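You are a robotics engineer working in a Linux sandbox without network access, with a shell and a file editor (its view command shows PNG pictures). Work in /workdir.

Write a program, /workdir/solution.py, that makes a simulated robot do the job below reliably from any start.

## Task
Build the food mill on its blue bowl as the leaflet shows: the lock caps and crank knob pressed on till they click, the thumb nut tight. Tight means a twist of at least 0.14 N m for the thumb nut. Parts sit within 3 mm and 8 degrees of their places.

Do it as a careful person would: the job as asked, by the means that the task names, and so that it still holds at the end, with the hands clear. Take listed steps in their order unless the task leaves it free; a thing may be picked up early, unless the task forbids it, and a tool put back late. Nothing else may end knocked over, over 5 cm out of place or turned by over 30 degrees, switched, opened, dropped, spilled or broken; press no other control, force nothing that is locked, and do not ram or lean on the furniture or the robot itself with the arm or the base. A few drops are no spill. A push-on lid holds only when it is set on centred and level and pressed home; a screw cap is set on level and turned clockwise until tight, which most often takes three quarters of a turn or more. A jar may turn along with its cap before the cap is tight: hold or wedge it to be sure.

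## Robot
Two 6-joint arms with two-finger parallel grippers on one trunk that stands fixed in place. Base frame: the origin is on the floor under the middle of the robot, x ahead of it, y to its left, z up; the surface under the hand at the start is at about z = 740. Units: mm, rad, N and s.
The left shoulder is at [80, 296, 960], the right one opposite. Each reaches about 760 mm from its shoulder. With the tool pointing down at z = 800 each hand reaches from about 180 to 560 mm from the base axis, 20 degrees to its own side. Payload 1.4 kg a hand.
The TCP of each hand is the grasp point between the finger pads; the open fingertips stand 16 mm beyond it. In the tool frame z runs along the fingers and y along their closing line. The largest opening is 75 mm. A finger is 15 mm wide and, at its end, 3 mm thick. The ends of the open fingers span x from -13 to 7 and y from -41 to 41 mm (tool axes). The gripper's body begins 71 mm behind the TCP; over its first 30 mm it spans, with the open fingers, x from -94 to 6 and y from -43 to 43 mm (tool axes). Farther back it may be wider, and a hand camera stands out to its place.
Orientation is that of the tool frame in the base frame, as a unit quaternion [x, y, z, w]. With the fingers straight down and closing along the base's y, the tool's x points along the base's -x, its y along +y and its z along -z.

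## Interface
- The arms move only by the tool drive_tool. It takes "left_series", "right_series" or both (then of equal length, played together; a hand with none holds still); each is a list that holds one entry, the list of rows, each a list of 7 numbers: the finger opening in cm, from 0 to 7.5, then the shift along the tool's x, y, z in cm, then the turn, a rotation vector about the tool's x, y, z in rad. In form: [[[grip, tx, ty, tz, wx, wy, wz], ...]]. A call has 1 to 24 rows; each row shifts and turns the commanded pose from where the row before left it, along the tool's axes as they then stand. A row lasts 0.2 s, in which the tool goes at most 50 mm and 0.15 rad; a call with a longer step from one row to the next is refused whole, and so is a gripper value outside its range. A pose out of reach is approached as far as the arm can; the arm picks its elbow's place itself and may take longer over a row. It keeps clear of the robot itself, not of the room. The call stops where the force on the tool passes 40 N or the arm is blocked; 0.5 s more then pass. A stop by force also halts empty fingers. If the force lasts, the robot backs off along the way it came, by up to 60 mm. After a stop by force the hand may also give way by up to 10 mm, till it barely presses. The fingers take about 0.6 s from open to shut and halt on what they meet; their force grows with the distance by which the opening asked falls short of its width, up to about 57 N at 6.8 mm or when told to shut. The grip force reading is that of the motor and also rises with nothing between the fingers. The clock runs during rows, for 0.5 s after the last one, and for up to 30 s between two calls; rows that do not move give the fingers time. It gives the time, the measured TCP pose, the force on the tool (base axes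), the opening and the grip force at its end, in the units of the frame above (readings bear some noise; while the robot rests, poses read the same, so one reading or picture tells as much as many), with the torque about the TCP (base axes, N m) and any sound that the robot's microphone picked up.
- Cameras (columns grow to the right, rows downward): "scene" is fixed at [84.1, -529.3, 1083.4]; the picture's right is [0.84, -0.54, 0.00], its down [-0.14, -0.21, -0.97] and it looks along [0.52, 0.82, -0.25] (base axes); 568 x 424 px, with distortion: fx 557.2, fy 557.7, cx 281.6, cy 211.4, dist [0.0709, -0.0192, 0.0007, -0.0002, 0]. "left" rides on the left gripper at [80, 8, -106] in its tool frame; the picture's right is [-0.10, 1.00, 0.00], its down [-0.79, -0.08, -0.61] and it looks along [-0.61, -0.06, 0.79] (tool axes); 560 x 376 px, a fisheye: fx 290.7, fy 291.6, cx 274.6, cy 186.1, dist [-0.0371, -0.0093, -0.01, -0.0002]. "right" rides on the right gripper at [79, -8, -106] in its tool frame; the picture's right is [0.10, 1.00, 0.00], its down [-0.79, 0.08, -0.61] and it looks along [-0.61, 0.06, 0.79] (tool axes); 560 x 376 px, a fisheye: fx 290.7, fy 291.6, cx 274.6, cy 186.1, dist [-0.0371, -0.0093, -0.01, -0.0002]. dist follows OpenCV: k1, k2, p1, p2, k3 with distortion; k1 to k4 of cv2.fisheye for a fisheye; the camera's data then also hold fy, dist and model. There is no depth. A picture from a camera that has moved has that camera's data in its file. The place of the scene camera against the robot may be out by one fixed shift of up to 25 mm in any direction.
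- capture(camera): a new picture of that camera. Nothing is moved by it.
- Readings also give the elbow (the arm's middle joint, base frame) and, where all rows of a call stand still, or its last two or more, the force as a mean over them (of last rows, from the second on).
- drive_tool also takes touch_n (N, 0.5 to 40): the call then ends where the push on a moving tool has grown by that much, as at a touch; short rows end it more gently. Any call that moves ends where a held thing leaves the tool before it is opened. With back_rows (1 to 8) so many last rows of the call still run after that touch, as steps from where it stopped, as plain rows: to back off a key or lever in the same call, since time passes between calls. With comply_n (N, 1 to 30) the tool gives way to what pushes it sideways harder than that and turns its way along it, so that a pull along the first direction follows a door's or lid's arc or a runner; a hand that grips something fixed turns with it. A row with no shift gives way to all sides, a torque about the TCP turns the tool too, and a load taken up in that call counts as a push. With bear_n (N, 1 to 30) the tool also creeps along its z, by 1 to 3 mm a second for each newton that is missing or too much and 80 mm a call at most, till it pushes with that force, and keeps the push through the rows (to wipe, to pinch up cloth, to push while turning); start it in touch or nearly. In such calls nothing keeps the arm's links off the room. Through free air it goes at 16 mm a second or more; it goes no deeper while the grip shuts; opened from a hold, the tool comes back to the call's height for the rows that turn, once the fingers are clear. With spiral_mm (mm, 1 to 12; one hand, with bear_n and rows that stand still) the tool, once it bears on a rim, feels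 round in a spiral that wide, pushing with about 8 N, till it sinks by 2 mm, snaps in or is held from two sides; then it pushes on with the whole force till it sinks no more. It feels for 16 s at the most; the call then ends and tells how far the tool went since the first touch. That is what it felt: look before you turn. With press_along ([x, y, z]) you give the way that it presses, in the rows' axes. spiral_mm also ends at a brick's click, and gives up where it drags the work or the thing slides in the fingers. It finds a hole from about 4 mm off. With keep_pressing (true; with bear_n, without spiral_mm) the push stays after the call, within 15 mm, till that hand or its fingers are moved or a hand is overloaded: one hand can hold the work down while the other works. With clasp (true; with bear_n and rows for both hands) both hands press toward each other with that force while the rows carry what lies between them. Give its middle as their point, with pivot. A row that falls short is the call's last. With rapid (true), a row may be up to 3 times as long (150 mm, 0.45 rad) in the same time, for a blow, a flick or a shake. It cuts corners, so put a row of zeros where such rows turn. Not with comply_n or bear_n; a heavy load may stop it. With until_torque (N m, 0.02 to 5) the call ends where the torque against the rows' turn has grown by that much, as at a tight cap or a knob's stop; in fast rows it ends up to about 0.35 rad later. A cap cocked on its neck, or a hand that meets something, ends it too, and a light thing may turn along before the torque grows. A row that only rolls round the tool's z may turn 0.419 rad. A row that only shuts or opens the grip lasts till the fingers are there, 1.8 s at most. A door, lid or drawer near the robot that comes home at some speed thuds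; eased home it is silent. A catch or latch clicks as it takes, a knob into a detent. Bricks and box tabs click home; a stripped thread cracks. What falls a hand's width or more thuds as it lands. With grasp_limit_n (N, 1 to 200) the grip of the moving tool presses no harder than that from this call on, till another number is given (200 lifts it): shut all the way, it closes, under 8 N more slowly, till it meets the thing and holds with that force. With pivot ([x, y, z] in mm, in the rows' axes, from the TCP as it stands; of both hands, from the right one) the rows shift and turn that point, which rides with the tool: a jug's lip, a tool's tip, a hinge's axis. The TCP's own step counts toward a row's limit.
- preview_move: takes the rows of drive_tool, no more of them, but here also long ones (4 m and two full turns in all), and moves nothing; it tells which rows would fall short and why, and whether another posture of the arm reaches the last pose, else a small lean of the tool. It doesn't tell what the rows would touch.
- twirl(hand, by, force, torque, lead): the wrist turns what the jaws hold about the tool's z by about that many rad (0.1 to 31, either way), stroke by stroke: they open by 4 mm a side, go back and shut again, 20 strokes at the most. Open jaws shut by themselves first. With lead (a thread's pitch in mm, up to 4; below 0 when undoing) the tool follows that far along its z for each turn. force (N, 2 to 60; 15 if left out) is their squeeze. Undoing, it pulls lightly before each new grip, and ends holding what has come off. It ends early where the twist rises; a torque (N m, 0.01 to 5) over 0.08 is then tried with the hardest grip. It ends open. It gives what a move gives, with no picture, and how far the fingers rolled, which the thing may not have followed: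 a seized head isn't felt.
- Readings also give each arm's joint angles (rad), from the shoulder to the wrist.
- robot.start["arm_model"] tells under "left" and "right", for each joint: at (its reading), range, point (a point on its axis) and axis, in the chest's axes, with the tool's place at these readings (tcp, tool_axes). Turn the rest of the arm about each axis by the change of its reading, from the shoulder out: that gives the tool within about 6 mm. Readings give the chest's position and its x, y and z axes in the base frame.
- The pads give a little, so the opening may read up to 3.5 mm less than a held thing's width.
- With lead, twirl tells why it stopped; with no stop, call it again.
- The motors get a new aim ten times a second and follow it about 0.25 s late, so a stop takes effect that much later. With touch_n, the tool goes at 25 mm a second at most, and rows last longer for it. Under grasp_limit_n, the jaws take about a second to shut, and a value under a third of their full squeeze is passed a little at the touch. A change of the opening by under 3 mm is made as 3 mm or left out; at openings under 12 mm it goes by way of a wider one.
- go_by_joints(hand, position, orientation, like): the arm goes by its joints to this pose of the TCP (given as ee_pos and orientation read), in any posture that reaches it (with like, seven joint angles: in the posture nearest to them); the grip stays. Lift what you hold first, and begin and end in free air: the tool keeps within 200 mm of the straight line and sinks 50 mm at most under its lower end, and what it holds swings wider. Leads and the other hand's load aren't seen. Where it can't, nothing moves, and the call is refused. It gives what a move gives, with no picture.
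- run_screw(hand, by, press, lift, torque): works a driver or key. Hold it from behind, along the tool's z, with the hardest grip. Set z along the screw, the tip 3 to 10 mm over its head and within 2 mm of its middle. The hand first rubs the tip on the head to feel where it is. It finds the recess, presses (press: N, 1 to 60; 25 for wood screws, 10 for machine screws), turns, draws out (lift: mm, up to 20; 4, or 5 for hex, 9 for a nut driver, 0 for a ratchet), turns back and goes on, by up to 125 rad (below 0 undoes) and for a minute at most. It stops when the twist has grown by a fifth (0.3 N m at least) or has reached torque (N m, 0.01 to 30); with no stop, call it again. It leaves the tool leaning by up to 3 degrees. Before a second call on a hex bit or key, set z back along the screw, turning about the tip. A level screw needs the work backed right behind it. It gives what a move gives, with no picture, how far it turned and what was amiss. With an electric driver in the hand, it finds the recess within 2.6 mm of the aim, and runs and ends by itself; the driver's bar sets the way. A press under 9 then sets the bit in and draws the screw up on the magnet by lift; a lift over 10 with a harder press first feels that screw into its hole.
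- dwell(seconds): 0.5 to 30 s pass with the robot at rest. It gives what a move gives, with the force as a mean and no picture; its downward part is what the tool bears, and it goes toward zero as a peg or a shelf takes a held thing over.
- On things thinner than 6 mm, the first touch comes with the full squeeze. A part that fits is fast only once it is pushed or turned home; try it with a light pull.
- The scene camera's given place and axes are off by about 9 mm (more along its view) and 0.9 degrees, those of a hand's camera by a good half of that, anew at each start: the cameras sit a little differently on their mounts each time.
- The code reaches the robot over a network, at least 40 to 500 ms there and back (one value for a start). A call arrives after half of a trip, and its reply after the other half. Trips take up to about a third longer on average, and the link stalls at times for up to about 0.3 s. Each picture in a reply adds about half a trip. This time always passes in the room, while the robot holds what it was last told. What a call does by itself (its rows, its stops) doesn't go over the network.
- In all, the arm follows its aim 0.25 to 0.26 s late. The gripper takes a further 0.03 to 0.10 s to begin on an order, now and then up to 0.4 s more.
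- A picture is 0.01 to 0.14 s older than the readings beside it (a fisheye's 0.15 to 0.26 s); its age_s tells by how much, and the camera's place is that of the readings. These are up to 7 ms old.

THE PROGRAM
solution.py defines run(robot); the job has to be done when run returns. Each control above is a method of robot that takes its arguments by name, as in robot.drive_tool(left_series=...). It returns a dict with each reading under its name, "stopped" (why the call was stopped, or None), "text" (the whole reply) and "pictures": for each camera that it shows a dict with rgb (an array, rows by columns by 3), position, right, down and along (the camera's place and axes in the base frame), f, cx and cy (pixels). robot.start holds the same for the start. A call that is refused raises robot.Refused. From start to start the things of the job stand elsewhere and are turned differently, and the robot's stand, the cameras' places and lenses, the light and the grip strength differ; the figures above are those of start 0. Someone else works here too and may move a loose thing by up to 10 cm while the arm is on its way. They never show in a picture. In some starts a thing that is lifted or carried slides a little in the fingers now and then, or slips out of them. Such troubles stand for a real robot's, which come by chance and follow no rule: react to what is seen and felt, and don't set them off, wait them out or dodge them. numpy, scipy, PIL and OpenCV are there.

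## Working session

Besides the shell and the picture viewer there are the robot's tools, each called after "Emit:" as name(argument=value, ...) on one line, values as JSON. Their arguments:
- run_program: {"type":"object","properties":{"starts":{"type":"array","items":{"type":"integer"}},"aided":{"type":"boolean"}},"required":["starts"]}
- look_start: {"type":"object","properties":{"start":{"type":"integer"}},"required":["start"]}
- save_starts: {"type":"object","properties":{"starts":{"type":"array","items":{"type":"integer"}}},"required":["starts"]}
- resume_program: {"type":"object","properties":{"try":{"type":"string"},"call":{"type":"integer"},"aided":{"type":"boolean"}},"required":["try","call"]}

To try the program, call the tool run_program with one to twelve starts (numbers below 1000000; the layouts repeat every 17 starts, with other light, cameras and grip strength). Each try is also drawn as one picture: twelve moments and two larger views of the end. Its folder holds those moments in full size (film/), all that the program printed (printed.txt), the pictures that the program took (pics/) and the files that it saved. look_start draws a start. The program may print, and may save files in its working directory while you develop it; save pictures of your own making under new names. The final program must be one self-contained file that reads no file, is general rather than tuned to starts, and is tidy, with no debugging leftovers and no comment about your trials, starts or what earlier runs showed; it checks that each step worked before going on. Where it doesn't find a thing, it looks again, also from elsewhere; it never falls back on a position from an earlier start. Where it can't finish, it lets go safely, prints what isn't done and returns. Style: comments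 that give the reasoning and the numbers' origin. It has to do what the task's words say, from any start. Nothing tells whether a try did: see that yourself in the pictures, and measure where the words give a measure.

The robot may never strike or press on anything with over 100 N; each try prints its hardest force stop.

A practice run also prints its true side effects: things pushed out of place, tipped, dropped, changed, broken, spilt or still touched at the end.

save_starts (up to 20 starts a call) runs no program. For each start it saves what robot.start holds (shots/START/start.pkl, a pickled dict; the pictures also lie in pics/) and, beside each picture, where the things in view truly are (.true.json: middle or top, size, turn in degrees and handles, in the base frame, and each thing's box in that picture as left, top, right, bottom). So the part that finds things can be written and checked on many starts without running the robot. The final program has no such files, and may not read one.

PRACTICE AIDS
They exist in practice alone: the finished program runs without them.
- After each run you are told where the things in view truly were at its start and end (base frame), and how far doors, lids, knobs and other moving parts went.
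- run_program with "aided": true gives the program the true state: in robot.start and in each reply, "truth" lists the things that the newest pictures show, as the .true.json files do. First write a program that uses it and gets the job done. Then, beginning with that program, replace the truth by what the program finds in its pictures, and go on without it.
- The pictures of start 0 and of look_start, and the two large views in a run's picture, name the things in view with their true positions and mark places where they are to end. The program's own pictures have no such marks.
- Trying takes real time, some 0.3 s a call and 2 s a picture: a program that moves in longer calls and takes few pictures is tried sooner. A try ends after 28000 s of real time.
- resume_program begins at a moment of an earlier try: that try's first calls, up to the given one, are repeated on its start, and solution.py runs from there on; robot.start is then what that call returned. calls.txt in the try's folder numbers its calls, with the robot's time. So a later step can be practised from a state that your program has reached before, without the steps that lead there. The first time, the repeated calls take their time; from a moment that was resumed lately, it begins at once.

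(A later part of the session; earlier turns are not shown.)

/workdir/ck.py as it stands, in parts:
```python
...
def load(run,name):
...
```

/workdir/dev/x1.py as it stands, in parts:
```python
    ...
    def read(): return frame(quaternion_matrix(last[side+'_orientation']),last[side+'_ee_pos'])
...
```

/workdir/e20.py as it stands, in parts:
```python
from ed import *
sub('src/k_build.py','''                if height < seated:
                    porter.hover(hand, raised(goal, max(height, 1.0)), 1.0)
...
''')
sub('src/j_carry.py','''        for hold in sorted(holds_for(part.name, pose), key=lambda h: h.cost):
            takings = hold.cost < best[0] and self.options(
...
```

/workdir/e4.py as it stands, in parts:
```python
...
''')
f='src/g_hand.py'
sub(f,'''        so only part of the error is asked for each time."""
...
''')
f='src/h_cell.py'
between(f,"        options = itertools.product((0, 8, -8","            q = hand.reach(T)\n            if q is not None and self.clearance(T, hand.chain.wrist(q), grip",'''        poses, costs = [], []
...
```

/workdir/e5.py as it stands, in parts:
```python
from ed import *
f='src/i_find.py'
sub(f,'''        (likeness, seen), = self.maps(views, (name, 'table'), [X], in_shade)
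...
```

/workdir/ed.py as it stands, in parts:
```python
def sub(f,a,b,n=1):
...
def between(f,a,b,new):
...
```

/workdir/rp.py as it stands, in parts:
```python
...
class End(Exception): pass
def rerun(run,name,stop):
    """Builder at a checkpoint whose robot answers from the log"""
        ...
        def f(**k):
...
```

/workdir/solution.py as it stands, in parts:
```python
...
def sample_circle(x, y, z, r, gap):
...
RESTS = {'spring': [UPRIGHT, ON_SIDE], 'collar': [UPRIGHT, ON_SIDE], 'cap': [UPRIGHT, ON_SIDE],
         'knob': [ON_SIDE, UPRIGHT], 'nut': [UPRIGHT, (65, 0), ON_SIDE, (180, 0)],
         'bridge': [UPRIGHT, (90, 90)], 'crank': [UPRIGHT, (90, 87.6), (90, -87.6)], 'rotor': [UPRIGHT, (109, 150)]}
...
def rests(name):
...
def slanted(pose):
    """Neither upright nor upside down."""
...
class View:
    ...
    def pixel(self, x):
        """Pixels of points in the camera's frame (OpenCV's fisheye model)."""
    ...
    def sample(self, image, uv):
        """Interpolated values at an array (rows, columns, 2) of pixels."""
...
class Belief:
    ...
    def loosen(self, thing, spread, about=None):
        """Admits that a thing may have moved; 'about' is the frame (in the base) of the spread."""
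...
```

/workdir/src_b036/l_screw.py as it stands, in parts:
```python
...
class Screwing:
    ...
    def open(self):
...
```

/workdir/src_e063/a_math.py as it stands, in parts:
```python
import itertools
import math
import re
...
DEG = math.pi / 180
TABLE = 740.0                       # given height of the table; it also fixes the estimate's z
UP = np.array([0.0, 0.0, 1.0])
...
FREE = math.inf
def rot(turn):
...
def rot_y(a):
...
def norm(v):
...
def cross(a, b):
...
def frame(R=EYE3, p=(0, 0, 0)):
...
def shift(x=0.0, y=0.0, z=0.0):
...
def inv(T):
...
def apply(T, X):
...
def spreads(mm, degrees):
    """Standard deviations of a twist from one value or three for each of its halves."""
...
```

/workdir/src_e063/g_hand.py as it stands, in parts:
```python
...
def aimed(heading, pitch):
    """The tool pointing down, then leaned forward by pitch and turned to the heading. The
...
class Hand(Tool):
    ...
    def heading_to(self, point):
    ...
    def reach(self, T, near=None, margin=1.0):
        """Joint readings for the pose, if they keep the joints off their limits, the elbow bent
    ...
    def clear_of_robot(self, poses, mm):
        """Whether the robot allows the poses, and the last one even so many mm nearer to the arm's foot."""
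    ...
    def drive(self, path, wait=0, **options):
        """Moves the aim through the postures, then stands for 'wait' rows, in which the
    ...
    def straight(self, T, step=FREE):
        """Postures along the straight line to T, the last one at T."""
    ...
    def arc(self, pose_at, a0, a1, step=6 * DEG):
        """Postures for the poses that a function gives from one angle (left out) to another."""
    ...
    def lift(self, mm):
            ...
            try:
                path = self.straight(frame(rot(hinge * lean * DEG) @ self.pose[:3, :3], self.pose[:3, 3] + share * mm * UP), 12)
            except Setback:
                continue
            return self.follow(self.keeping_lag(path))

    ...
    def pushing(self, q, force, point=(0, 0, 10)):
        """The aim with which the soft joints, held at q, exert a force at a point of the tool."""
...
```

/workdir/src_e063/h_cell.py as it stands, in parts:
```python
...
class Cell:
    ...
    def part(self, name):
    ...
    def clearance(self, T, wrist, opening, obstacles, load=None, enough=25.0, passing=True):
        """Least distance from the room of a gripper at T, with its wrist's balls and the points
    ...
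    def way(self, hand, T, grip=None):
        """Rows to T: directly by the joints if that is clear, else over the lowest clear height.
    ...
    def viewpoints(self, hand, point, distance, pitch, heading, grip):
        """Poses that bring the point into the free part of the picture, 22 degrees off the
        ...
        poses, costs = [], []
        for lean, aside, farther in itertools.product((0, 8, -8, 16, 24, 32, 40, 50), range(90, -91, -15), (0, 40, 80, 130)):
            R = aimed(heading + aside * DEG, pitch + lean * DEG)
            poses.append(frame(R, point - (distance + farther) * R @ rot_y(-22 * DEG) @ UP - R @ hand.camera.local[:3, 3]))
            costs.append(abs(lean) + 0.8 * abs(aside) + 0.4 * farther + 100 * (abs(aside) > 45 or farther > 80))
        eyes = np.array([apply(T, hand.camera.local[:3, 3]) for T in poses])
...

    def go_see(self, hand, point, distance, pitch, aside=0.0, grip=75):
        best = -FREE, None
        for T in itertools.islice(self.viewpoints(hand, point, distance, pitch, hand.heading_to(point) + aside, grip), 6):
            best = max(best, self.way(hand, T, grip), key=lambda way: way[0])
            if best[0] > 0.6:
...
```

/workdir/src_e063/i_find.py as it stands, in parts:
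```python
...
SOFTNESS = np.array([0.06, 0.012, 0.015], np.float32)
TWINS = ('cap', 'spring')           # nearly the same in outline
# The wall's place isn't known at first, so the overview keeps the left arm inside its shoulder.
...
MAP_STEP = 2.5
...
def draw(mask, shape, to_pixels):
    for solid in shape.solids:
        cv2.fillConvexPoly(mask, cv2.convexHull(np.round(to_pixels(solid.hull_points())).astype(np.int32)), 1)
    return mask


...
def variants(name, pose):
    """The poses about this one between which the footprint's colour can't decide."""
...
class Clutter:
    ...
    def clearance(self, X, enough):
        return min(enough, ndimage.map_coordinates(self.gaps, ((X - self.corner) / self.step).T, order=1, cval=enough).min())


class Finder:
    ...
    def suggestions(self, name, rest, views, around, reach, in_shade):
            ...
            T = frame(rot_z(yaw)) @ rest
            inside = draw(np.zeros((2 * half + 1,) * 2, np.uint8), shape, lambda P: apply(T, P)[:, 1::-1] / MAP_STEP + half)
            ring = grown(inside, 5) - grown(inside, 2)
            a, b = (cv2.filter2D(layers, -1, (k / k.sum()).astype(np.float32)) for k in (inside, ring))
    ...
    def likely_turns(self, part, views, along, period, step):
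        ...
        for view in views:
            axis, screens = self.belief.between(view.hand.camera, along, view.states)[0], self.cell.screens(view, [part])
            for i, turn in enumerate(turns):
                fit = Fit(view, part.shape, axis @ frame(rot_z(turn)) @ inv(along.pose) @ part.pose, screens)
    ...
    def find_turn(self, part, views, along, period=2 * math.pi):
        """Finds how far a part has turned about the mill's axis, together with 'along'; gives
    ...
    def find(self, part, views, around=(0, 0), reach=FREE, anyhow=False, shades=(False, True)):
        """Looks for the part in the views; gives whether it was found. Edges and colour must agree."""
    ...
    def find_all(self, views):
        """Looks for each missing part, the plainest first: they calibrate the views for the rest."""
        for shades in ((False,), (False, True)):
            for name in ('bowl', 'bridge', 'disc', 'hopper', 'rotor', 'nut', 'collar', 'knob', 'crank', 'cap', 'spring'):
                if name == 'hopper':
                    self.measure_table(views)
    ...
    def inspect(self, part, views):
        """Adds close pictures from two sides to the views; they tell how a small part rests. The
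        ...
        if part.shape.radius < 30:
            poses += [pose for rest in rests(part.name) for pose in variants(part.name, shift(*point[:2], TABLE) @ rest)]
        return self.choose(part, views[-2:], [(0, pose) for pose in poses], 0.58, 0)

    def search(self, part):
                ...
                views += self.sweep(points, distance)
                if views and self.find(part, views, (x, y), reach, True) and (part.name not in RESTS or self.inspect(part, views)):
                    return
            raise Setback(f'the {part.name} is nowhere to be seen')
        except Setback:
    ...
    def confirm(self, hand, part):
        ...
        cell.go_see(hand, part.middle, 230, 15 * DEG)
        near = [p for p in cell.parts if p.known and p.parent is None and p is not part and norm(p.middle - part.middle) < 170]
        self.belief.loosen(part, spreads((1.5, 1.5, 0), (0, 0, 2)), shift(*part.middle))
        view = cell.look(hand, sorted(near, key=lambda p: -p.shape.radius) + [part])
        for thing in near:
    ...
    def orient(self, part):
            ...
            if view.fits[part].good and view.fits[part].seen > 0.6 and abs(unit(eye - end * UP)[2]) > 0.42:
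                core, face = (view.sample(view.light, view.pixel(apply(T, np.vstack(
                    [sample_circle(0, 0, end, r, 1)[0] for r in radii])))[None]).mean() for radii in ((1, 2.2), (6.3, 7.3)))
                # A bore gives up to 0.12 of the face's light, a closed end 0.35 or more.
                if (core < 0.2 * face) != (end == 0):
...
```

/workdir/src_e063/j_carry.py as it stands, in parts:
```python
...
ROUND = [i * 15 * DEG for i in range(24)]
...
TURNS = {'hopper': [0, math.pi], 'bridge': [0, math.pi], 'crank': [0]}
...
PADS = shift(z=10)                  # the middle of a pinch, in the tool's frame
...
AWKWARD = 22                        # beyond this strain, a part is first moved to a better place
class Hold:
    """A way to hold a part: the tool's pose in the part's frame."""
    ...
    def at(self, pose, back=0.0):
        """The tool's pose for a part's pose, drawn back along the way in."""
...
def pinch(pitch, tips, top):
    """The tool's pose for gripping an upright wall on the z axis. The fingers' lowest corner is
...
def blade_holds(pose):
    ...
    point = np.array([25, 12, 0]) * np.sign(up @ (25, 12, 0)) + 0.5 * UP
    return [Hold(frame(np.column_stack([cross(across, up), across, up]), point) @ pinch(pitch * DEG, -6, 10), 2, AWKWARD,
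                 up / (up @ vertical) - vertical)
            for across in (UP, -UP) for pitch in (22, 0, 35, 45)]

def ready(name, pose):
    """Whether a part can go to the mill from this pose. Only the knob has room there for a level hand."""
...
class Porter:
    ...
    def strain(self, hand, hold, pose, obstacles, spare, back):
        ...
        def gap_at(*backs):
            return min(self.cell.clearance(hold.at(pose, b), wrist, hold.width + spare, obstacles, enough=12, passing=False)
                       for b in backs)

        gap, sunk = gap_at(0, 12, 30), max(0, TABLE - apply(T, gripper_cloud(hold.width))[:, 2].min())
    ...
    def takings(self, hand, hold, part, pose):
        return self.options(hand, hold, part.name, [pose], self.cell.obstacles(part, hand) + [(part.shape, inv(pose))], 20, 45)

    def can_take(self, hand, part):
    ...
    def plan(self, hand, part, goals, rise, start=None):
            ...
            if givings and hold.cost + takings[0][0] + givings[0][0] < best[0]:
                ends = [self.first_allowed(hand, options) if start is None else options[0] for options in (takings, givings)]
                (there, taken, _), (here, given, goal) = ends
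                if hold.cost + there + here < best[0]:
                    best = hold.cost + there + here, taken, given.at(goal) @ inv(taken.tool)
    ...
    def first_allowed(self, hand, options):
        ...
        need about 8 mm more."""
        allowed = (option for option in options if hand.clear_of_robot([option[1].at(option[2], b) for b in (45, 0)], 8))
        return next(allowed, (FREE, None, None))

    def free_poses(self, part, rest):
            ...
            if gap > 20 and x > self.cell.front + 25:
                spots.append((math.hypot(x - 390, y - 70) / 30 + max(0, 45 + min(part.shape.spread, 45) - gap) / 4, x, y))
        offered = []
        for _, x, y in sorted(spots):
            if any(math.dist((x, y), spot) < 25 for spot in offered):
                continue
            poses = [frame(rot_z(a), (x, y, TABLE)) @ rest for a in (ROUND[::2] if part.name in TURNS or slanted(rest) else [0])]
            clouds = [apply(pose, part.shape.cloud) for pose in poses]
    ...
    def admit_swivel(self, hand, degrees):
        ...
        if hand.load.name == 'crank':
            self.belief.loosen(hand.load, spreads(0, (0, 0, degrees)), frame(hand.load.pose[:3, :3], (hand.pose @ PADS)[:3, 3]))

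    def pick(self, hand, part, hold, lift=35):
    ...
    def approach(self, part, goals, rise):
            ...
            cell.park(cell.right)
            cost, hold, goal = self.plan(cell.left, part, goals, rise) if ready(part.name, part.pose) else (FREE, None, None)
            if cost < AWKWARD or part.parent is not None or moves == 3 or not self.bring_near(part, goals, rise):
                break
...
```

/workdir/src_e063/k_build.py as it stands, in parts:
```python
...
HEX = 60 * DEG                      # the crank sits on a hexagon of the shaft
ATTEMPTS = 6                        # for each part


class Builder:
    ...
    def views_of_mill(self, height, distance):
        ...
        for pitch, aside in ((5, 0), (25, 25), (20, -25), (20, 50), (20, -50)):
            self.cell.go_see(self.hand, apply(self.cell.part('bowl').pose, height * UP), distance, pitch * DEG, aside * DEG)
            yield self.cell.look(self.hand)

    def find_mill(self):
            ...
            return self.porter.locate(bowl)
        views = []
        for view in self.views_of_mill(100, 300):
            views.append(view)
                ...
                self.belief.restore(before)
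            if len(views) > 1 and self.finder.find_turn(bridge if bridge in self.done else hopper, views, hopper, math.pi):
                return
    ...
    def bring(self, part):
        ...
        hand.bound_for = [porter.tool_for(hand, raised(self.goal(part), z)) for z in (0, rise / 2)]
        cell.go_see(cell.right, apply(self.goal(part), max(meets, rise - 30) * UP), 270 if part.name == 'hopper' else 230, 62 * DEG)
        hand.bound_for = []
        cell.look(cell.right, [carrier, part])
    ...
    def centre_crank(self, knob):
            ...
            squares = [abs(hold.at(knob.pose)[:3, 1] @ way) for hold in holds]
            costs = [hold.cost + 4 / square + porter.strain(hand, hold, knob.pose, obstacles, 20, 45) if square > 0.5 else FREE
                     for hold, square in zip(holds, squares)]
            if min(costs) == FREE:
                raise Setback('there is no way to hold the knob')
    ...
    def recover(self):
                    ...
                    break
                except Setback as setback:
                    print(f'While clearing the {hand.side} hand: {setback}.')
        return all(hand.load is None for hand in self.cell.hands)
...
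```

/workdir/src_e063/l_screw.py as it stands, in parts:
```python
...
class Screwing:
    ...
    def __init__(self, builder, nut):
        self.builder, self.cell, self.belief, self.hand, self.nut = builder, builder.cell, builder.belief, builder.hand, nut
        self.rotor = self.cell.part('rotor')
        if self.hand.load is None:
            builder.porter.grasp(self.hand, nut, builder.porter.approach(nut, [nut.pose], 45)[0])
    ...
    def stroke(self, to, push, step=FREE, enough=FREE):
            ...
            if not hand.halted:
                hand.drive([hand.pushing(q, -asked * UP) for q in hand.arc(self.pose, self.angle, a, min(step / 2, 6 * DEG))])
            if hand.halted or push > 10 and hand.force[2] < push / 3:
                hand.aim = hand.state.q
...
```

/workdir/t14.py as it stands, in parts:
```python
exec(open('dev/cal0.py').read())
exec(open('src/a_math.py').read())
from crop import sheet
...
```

```bash
cd /workdir; cat > e21.py <<'E'
from ed import *
sub('src/g_hand.py','''            try:
                path = self.straight(frame(rot(hinge * lean * DEG) @ self.pose[:3, :3], self.pose[:3, 3] + share * mm * UP), 12)
''','''            T = frame(rot(hinge * lean * DEG) @ self.pose[:3, :3], self.pose[:3, 3] + share * mm * UP)
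            try:
                path = self.straight(T, 12)
''')
sub('src/h_cell.py','''        for lean, aside, farther in itertools.product((0, 8, -8, 16, 24, 32, 40, 50), range(90, -91, -15), (0, 40, 80, 130)):
            R = aimed(heading + aside * DEG, pitch + lean * DEG)
            poses.append(frame(R, point - (distance + farther) * R @ rot_y(-22 * DEG) @ UP - R @ hand.camera.local[:3, 3]))
''','''        leans, asides = (0, 8, -8, 16, 24, 32, 40, 50), range(90, -91, -15)
        for lean, aside, farther in itertools.product(leans, asides, (0, 40, 80, 130)):
            R = aimed(heading + aside * DEG, pitch + lean * DEG)
            eye = point - (distance + farther) * R @ rot_y(-22 * DEG) @ UP
            poses.append(frame(R, eye - R @ hand.camera.local[:3, 3]))
''')
sub('src/h_cell.py','''        best = -FREE, None
        for T in itertools.islice(self.viewpoints(hand, point, distance, pitch, hand.heading_to(point) + aside, grip), 6):
''','''        best, heading = (-FREE, None), hand.heading_to(point) + aside
        for T in itertools.islice(self.viewpoints(hand, point, distance, pitch, heading, grip), 6):
''')
sub('src/i_find.py','''        return min(enough, ndimage.map_coordinates(self.gaps, ((X - self.corner) / self.step).T, order=1, cval=enough).min())
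''','''        cells = (X - self.corner) / self.step
        return min(enough, ndimage.map_coordinates(self.gaps, cells.T, order=1, cval=enough).min())
''')
sub('src/i_find.py','''            inside = draw(np.zeros((2 * half + 1,) * 2, np.uint8), shape, lambda P: apply(T, P)[:, 1::-1] / MAP_STEP + half)
''','''            inside = np.zeros((2 * half + 1,) * 2, np.uint8)
            draw(inside, shape, lambda P: apply(T, P)[:, 1::-1] / MAP_STEP + half)
''')
sub('src/i_find.py','''.astype(np.int32)), 1)
    return mask
''','''.astype(np.int32)), 1)
''')
sub('src/i_find.py','''            axis, screens = self.belief.between(view.hand.camera, along, view.states)[0], self.cell.screens(view, [part])
''','''            axis = self.belief.between(view.hand.camera, along, view.states)[0]
            screens = self.cell.screens(view, [part])
''')
sub('src/i_find.py','''        """Looks for each missing part, the plainest first: they calibrate the views for the rest."""
        for shades in ((False,), (False, True)):
            for name in ('bowl', 'bridge', 'disc', 'hopper', 'rotor', 'nut', 'collar', 'knob', 'crank', 'cap', 'spring'):
''','''        """Looks for each missing part, the plainest first: they calibrate the views for the rest."""
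        for shades in ((False,), (False, True)):
            for name in PLAINEST_FIRST:
''')
sub('src/i_find.py','''TWINS = (''','''PLAINEST_FIRST = ('bowl', 'bridge', 'disc', 'hopper', 'rotor', 'nut', 'collar', 'knob', 'crank', 'cap', 'spring')
TWINS = (''')
sub('src/i_find.py','''            poses += [pose for rest in rests(part.name) for pose in variants(part.name, shift(*point[:2], TABLE) @ rest)]
''','''            for rest in rests(part.name):
                poses += variants(part.name, shift(*point[:2], TABLE) @ rest)
''')
sub('src/i_find.py','''                if views and self.find(part, views, (x, y), reach, True) and (part.name not in RESTS or self.inspect(part, views)):
                    return
''','''                found = views and self.find(part, views, (x, y), reach, True)
                if found and (part.name not in RESTS or self.inspect(part, views)):
                    return
''')
sub('src/i_find.py','''        near = [p for p in cell.parts if p.known and p.parent is None and p is not part and norm(p.middle - part.middle) < 170]
''','''        near = [p for p in cell.parts
                if p.known and p.parent is None and p is not part and norm(p.middle - part.middle) < 170]
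''')
sub('src/i_find.py','''                core, face = (view.sample(view.light, view.pixel(apply(T, np.vstack(
                    [sample_circle(0, 0, end, r, 1)[0] for r in radii])))[None]).mean() for radii in ((1, 2.2), (6.3, 7.3)))
''','''                rings = [np.vstack([sample_circle(0, 0, end, r, 1)[0] for r in radii])
                         for radii in ((1, 2.2), (6.3, 7.3))]
                core, face = (view.sample(view.light, view.pixel(apply(T, X))[None]).mean() for X in rings)
''')
sub('src/j_carry.py','''    return [Hold(frame(np.column_stack([cross(across, up), across, up]), point) @ pinch(pitch * DEG, -6, 10), 2, AWKWARD,
                 up / (up @ vertical) - vertical)
''','''    return [Hold(frame(np.column_stack([cross(across, up), across, up]), point) @ pinch(pitch * DEG, -6, 10),
                 2, AWKWARD, up / (up @ vertical) - vertical)
''')
sub('src/j_carry.py','''            return min(self.cell.clearance(hold.at(pose, b), wrist, hold.width + spare, obstacles, enough=12, passing=False)
                       for b in backs)
''','''            return min(self.cell.clearance(hold.at(pose, b), wrist, hold.width + spare, obstacles,
                                           enough=12, passing=False) for b in backs)
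''')
sub('src/j_carry.py','''        return self.options(hand, hold, part.name, [pose], self.cell.obstacles(part, hand) + [(part.shape, inv(pose))], 20, 45)
''','''        """The options for taking up the part, which itself is in the open fingers' way."""
        obstacles = self.cell.obstacles(part, hand) + [(part.shape, inv(pose))]
        return self.options(hand, hold, part.name, [pose], obstacles, 20, 45)
''')
sub('src/j_carry.py','''                ends = [self.first_allowed(hand, options) if start is None else options[0] for options in (takings, givings)]
                (there, taken, _), (here, given, goal) = ends
''','''                there, taken, _ = self.first_allowed(hand, takings) if start is None else takings[0]
                here, given, goal = self.first_allowed(hand, givings) if start is None else givings[0]
''')
sub('src/j_carry.py','''        allowed = (option for option in options if hand.clear_of_robot([option[1].at(option[2], b) for b in (45, 0)], 8))
        return next(allowed, (FREE, None, None))
''','''        for strain, hold, pose in options:
            if hand.clear_of_robot([hold.at(pose, 45), hold.at(pose)], 8):
                return strain, hold, pose
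        return FREE, None, None
''')
sub('src/j_carry.py','''                spots.append((math.hypot(x - 390, y - 70) / 30 + max(0, 45 + min(part.shape.spread, 45) - gap) / 4, x, y))
''','''                cramped = max(0, 45 + min(part.shape.spread, 45) - gap)
                spots.append((math.hypot(x - 390, y - 70) / 30 + cramped / 4, x, y))
''')
sub('src/j_carry.py','''        offered = []
''','''        offered, turns = [], ROUND[::2] if part.name in TURNS or slanted(rest) else [0]
''')
sub('src/j_carry.py','''for a in (ROUND[::2] if part.name in TURNS or slanted(rest) else [0])]''','''for a in turns]''')
sub('src/j_carry.py','''            self.belief.loosen(hand.load, spreads(0, (0, 0, degrees)), frame(hand.load.pose[:3, :3], (hand.pose @ PADS)[:3, 3]))
''','''            about = frame(hand.load.pose[:3, :3], (hand.pose @ PADS)[:3, 3])
            self.belief.loosen(hand.load, spreads(0, (0, 0, degrees)), about)
''')
sub('src/j_carry.py','''            cost, hold, goal = self.plan(cell.left, part, goals, rise) if ready(part.name, part.pose) else (FREE, None, None)
''','''            cost, hold, goal = FREE, None, None
            if ready(part.name, part.pose):
                cost, hold, goal = self.plan(cell.left, part, goals, rise)
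''')
sub('src/k_build.py','''            self.cell.go_see(self.hand, apply(self.cell.part('bowl').pose, height * UP), distance, pitch * DEG, aside * DEG)
''','''            point = apply(self.cell.part('bowl').pose, height * UP)
            self.cell.go_see(self.hand, point, distance, pitch * DEG, aside * DEG)
''')
sub('src/k_build.py','''        views = []
        for view in self.views_of_mill(100, 300):''','''        views, mark = [], bridge if bridge in self.done else hopper
        for view in self.views_of_mill(100, 300):''')
sub('src/k_build.py','''self.finder.find_turn(bridge if bridge in self.done else hopper, views, hopper, math.pi):''','''self.finder.find_turn(mark, views, hopper, math.pi):''')
sub('src/k_build.py','''        cell.go_see(cell.right, apply(self.goal(part), max(meets, rise - 30) * UP), 270 if part.name == 'hopper' else 230, 62 * DEG)
''','''        watched = apply(self.goal(part), max(meets, rise - 30) * UP)
        cell.go_see(cell.right, watched, 270 if part.name == 'hopper' else 230, 62 * DEG)
''')
sub('src/k_build.py','''            costs = [hold.cost + 4 / square + porter.strain(hand, hold, knob.pose, obstacles, 20, 45) if square > 0.5 else FREE
                     for hold, square in zip(holds, squares)]
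''','''            costs = [hold.cost + 4 / square + porter.strain(hand, hold, knob.pose, obstacles, 20, 45)
                     if square > 0.5 else FREE for hold, square in zip(holds, squares)]
''')
sub('src/l_screw.py','''        self.builder, self.cell, self.belief, self.hand, self.nut = builder, builder.cell, builder.belief, builder.hand, nut
        self.rotor = self.cell.part('rotor')
''','''        self.builder, self.cell, self.belief, self.hand = builder, builder.cell, builder.belief, builder.hand
        self.nut, self.rotor = nut, self.cell.part('rotor')
''')
sub('src/l_screw.py','''                hand.drive([hand.pushing(q, -asked * UP) for q in hand.arc(self.pose, self.angle, a, min(step / 2, 6 * DEG))])
''','''                arc = hand.arc(self.pose, self.angle, a, min(step / 2, 6 * DEG))
                hand.drive([hand.pushing(q, -asked * UP) for q in arc])
''')
# degenerate numbers count as setbacks
sub('src/k_build.py','''ATTEMPTS = 6                        # for each part
''','''ATTEMPTS = 6                        # for each part
TROUBLES = (Setback, ValueError)    # numpy raises the latter where a picture gives a degenerate fit
''')
sub('src/k_build.py','''                except Setback as setback:
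                    print(f'While''','''                except TROUBLES as setback:
                    print(f'While''')
sub('src/k_build.py','''            except Setback as setback:
                print(f'Setback''','''            except TROUBLES as setback:
                print(f'Setback''')
sub('src/a_math.py','''import itertools
''','''"""Builds the food mill on its blue bowl, in the leaflet's order.

The arms are soft and their readings are off by degrees, while the bores leave half a millimetre.
So nothing is taken from the readings alone: the hand cameras measure each part by fitting a
model's edges, and one filter estimates the parts' poses and the arms' errors together.

The left hand builds, while the right one watches from the side and fetches what lies out of the
left one's reach. Each step is checked by sight, feel or sound. One that fails is a Setback: the
hands are freed, the part is sought again, and the step is repeated.
"""

import itertools
''')
E
python e21.py; awk 'length>120 {print FILENAME": "FNR": "length}' src/*.py; grep -n "draw(" src/*.py; cat > fin.sh <<'E'
#!/bin/bash
# final build
python - <<'P'
import glob,ast
s='\n\n\n'.join(open(f).read().strip('\n') for f in sorted(glob.glob('/workdir/src/*.py')))+'\n'
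ast.parse(s); open('/workdir/solution.py','w').write(s); print(len(s.splitlines()),'lines')
P
E
chmod +x fin.sh; ./fin.sh; cat > t122.py <<'E'
from rp import *
import sys
# replay whole parts of a logged run with the tidied source: the calls must not diverge
for run in ('063_start195','063_start198'):
    cks=sorted((f.split('/ck_')[1][:-4] for f in glob.glob(f'runs/{run}/ck_[0-9]*_*.pkl')),key=lambda n:int(n.split('_')[1]))
    for a,z in list(zip(cks,cks[1:]))[int(sys.argv[1])::2]:
        b=rerun(run,a,10**6); part=b.cell.parts[int(a.split('_')[0])]
        try: b.mount(part); r='ok'
        except End: r='END'
        except Setback as e: r=str(e)[:50]
        print(run,a,z,part.name,r,b.cell.robot.at,flush=True)
E
(timeout 560 python t122.py 0 > /tmp/o0 2>&1 &  timeout 560 python t122.py 1 > /tmp/o1 2>&1; wait); cat /tmp/o0 /tmp/o1
```

```text
src/i_find.py:29:def draw(mask, shape, to_pixels):
src/i_find.py:95:                draw(mask, shape, lambda X: view.pixel(apply(pose, X)))
src/i_find.py:183:            draw(inside, shape, lambda P: apply(T, P)[:, 1::-1] / MAP_STEP + half)
src/k_build.py:339:    def withdraw(self, hand, blind):
src/k_build.py:363:                    self.withdraw(hand, blind=tries > 0)
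2855 lines
063_start195 1_22 2_73 hopper ok 73
063_start195 3_149 4_201 rotor ok 201
063_start195 5_295 6_355 collar ok 355
diverged 447 capture drive_tool
063_start195 7_430 8_479 cap END 447
063_start195 9_542 9_565 crank the left arm was stopped: stopped in row 8 (left h 557
063_start195 10_649 11_988 nut ok 988
063_start198 1_20 2_78 hopper ok 78
063_start198 3_176 4_253 rotor ok 253
063_start198 5_347 6_405 collar ok 405
063_start198 7_467 8_531 cap ok 531
063_start198 8_548 9_634 cap ok 634
063_start198 10_695 11_1070 nut ok 1070
063_start195 2_73 3_149 disc ok 149
063_start195 4_201 5_295 spring ok 295
063_start195 6_355 7_430 bridge ok 430
063_start195 8_479 9_542 cap ok 542
063_start195 9_565 10_649 crank ok 649
063_start198 2_78 3_176 disc ok 176
063_start198 4_253 5_347 spring ok 347
063_start198 6_405 7_467 bridge ok 467
063_start198 8_531 8_548 cap the cap is not where it was seen 540
063_start198 9_634 10_695 crank ok 695
```

```bash
cd /workdir; cp -r src src_f064; cp solution.py final_064.py; grep -n "open(\|pickle\|import " solution.py; tail -8 solution.py
```

```text
12:import itertools
13:import math
14:import re
16:import cv2
17:import numpy as np
18:from scipy import ndimage
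19:from scipy.linalg import block_diag
20:from scipy.spatial import ConvexHull
        for _ in range(strokes):
            self.regrip(by / strokes / 2 + (low + high) / 2)
            self.stroke(self.angle - by / strokes, 6)
        self.leave()


def run(robot):
    Builder(robot).build()
```

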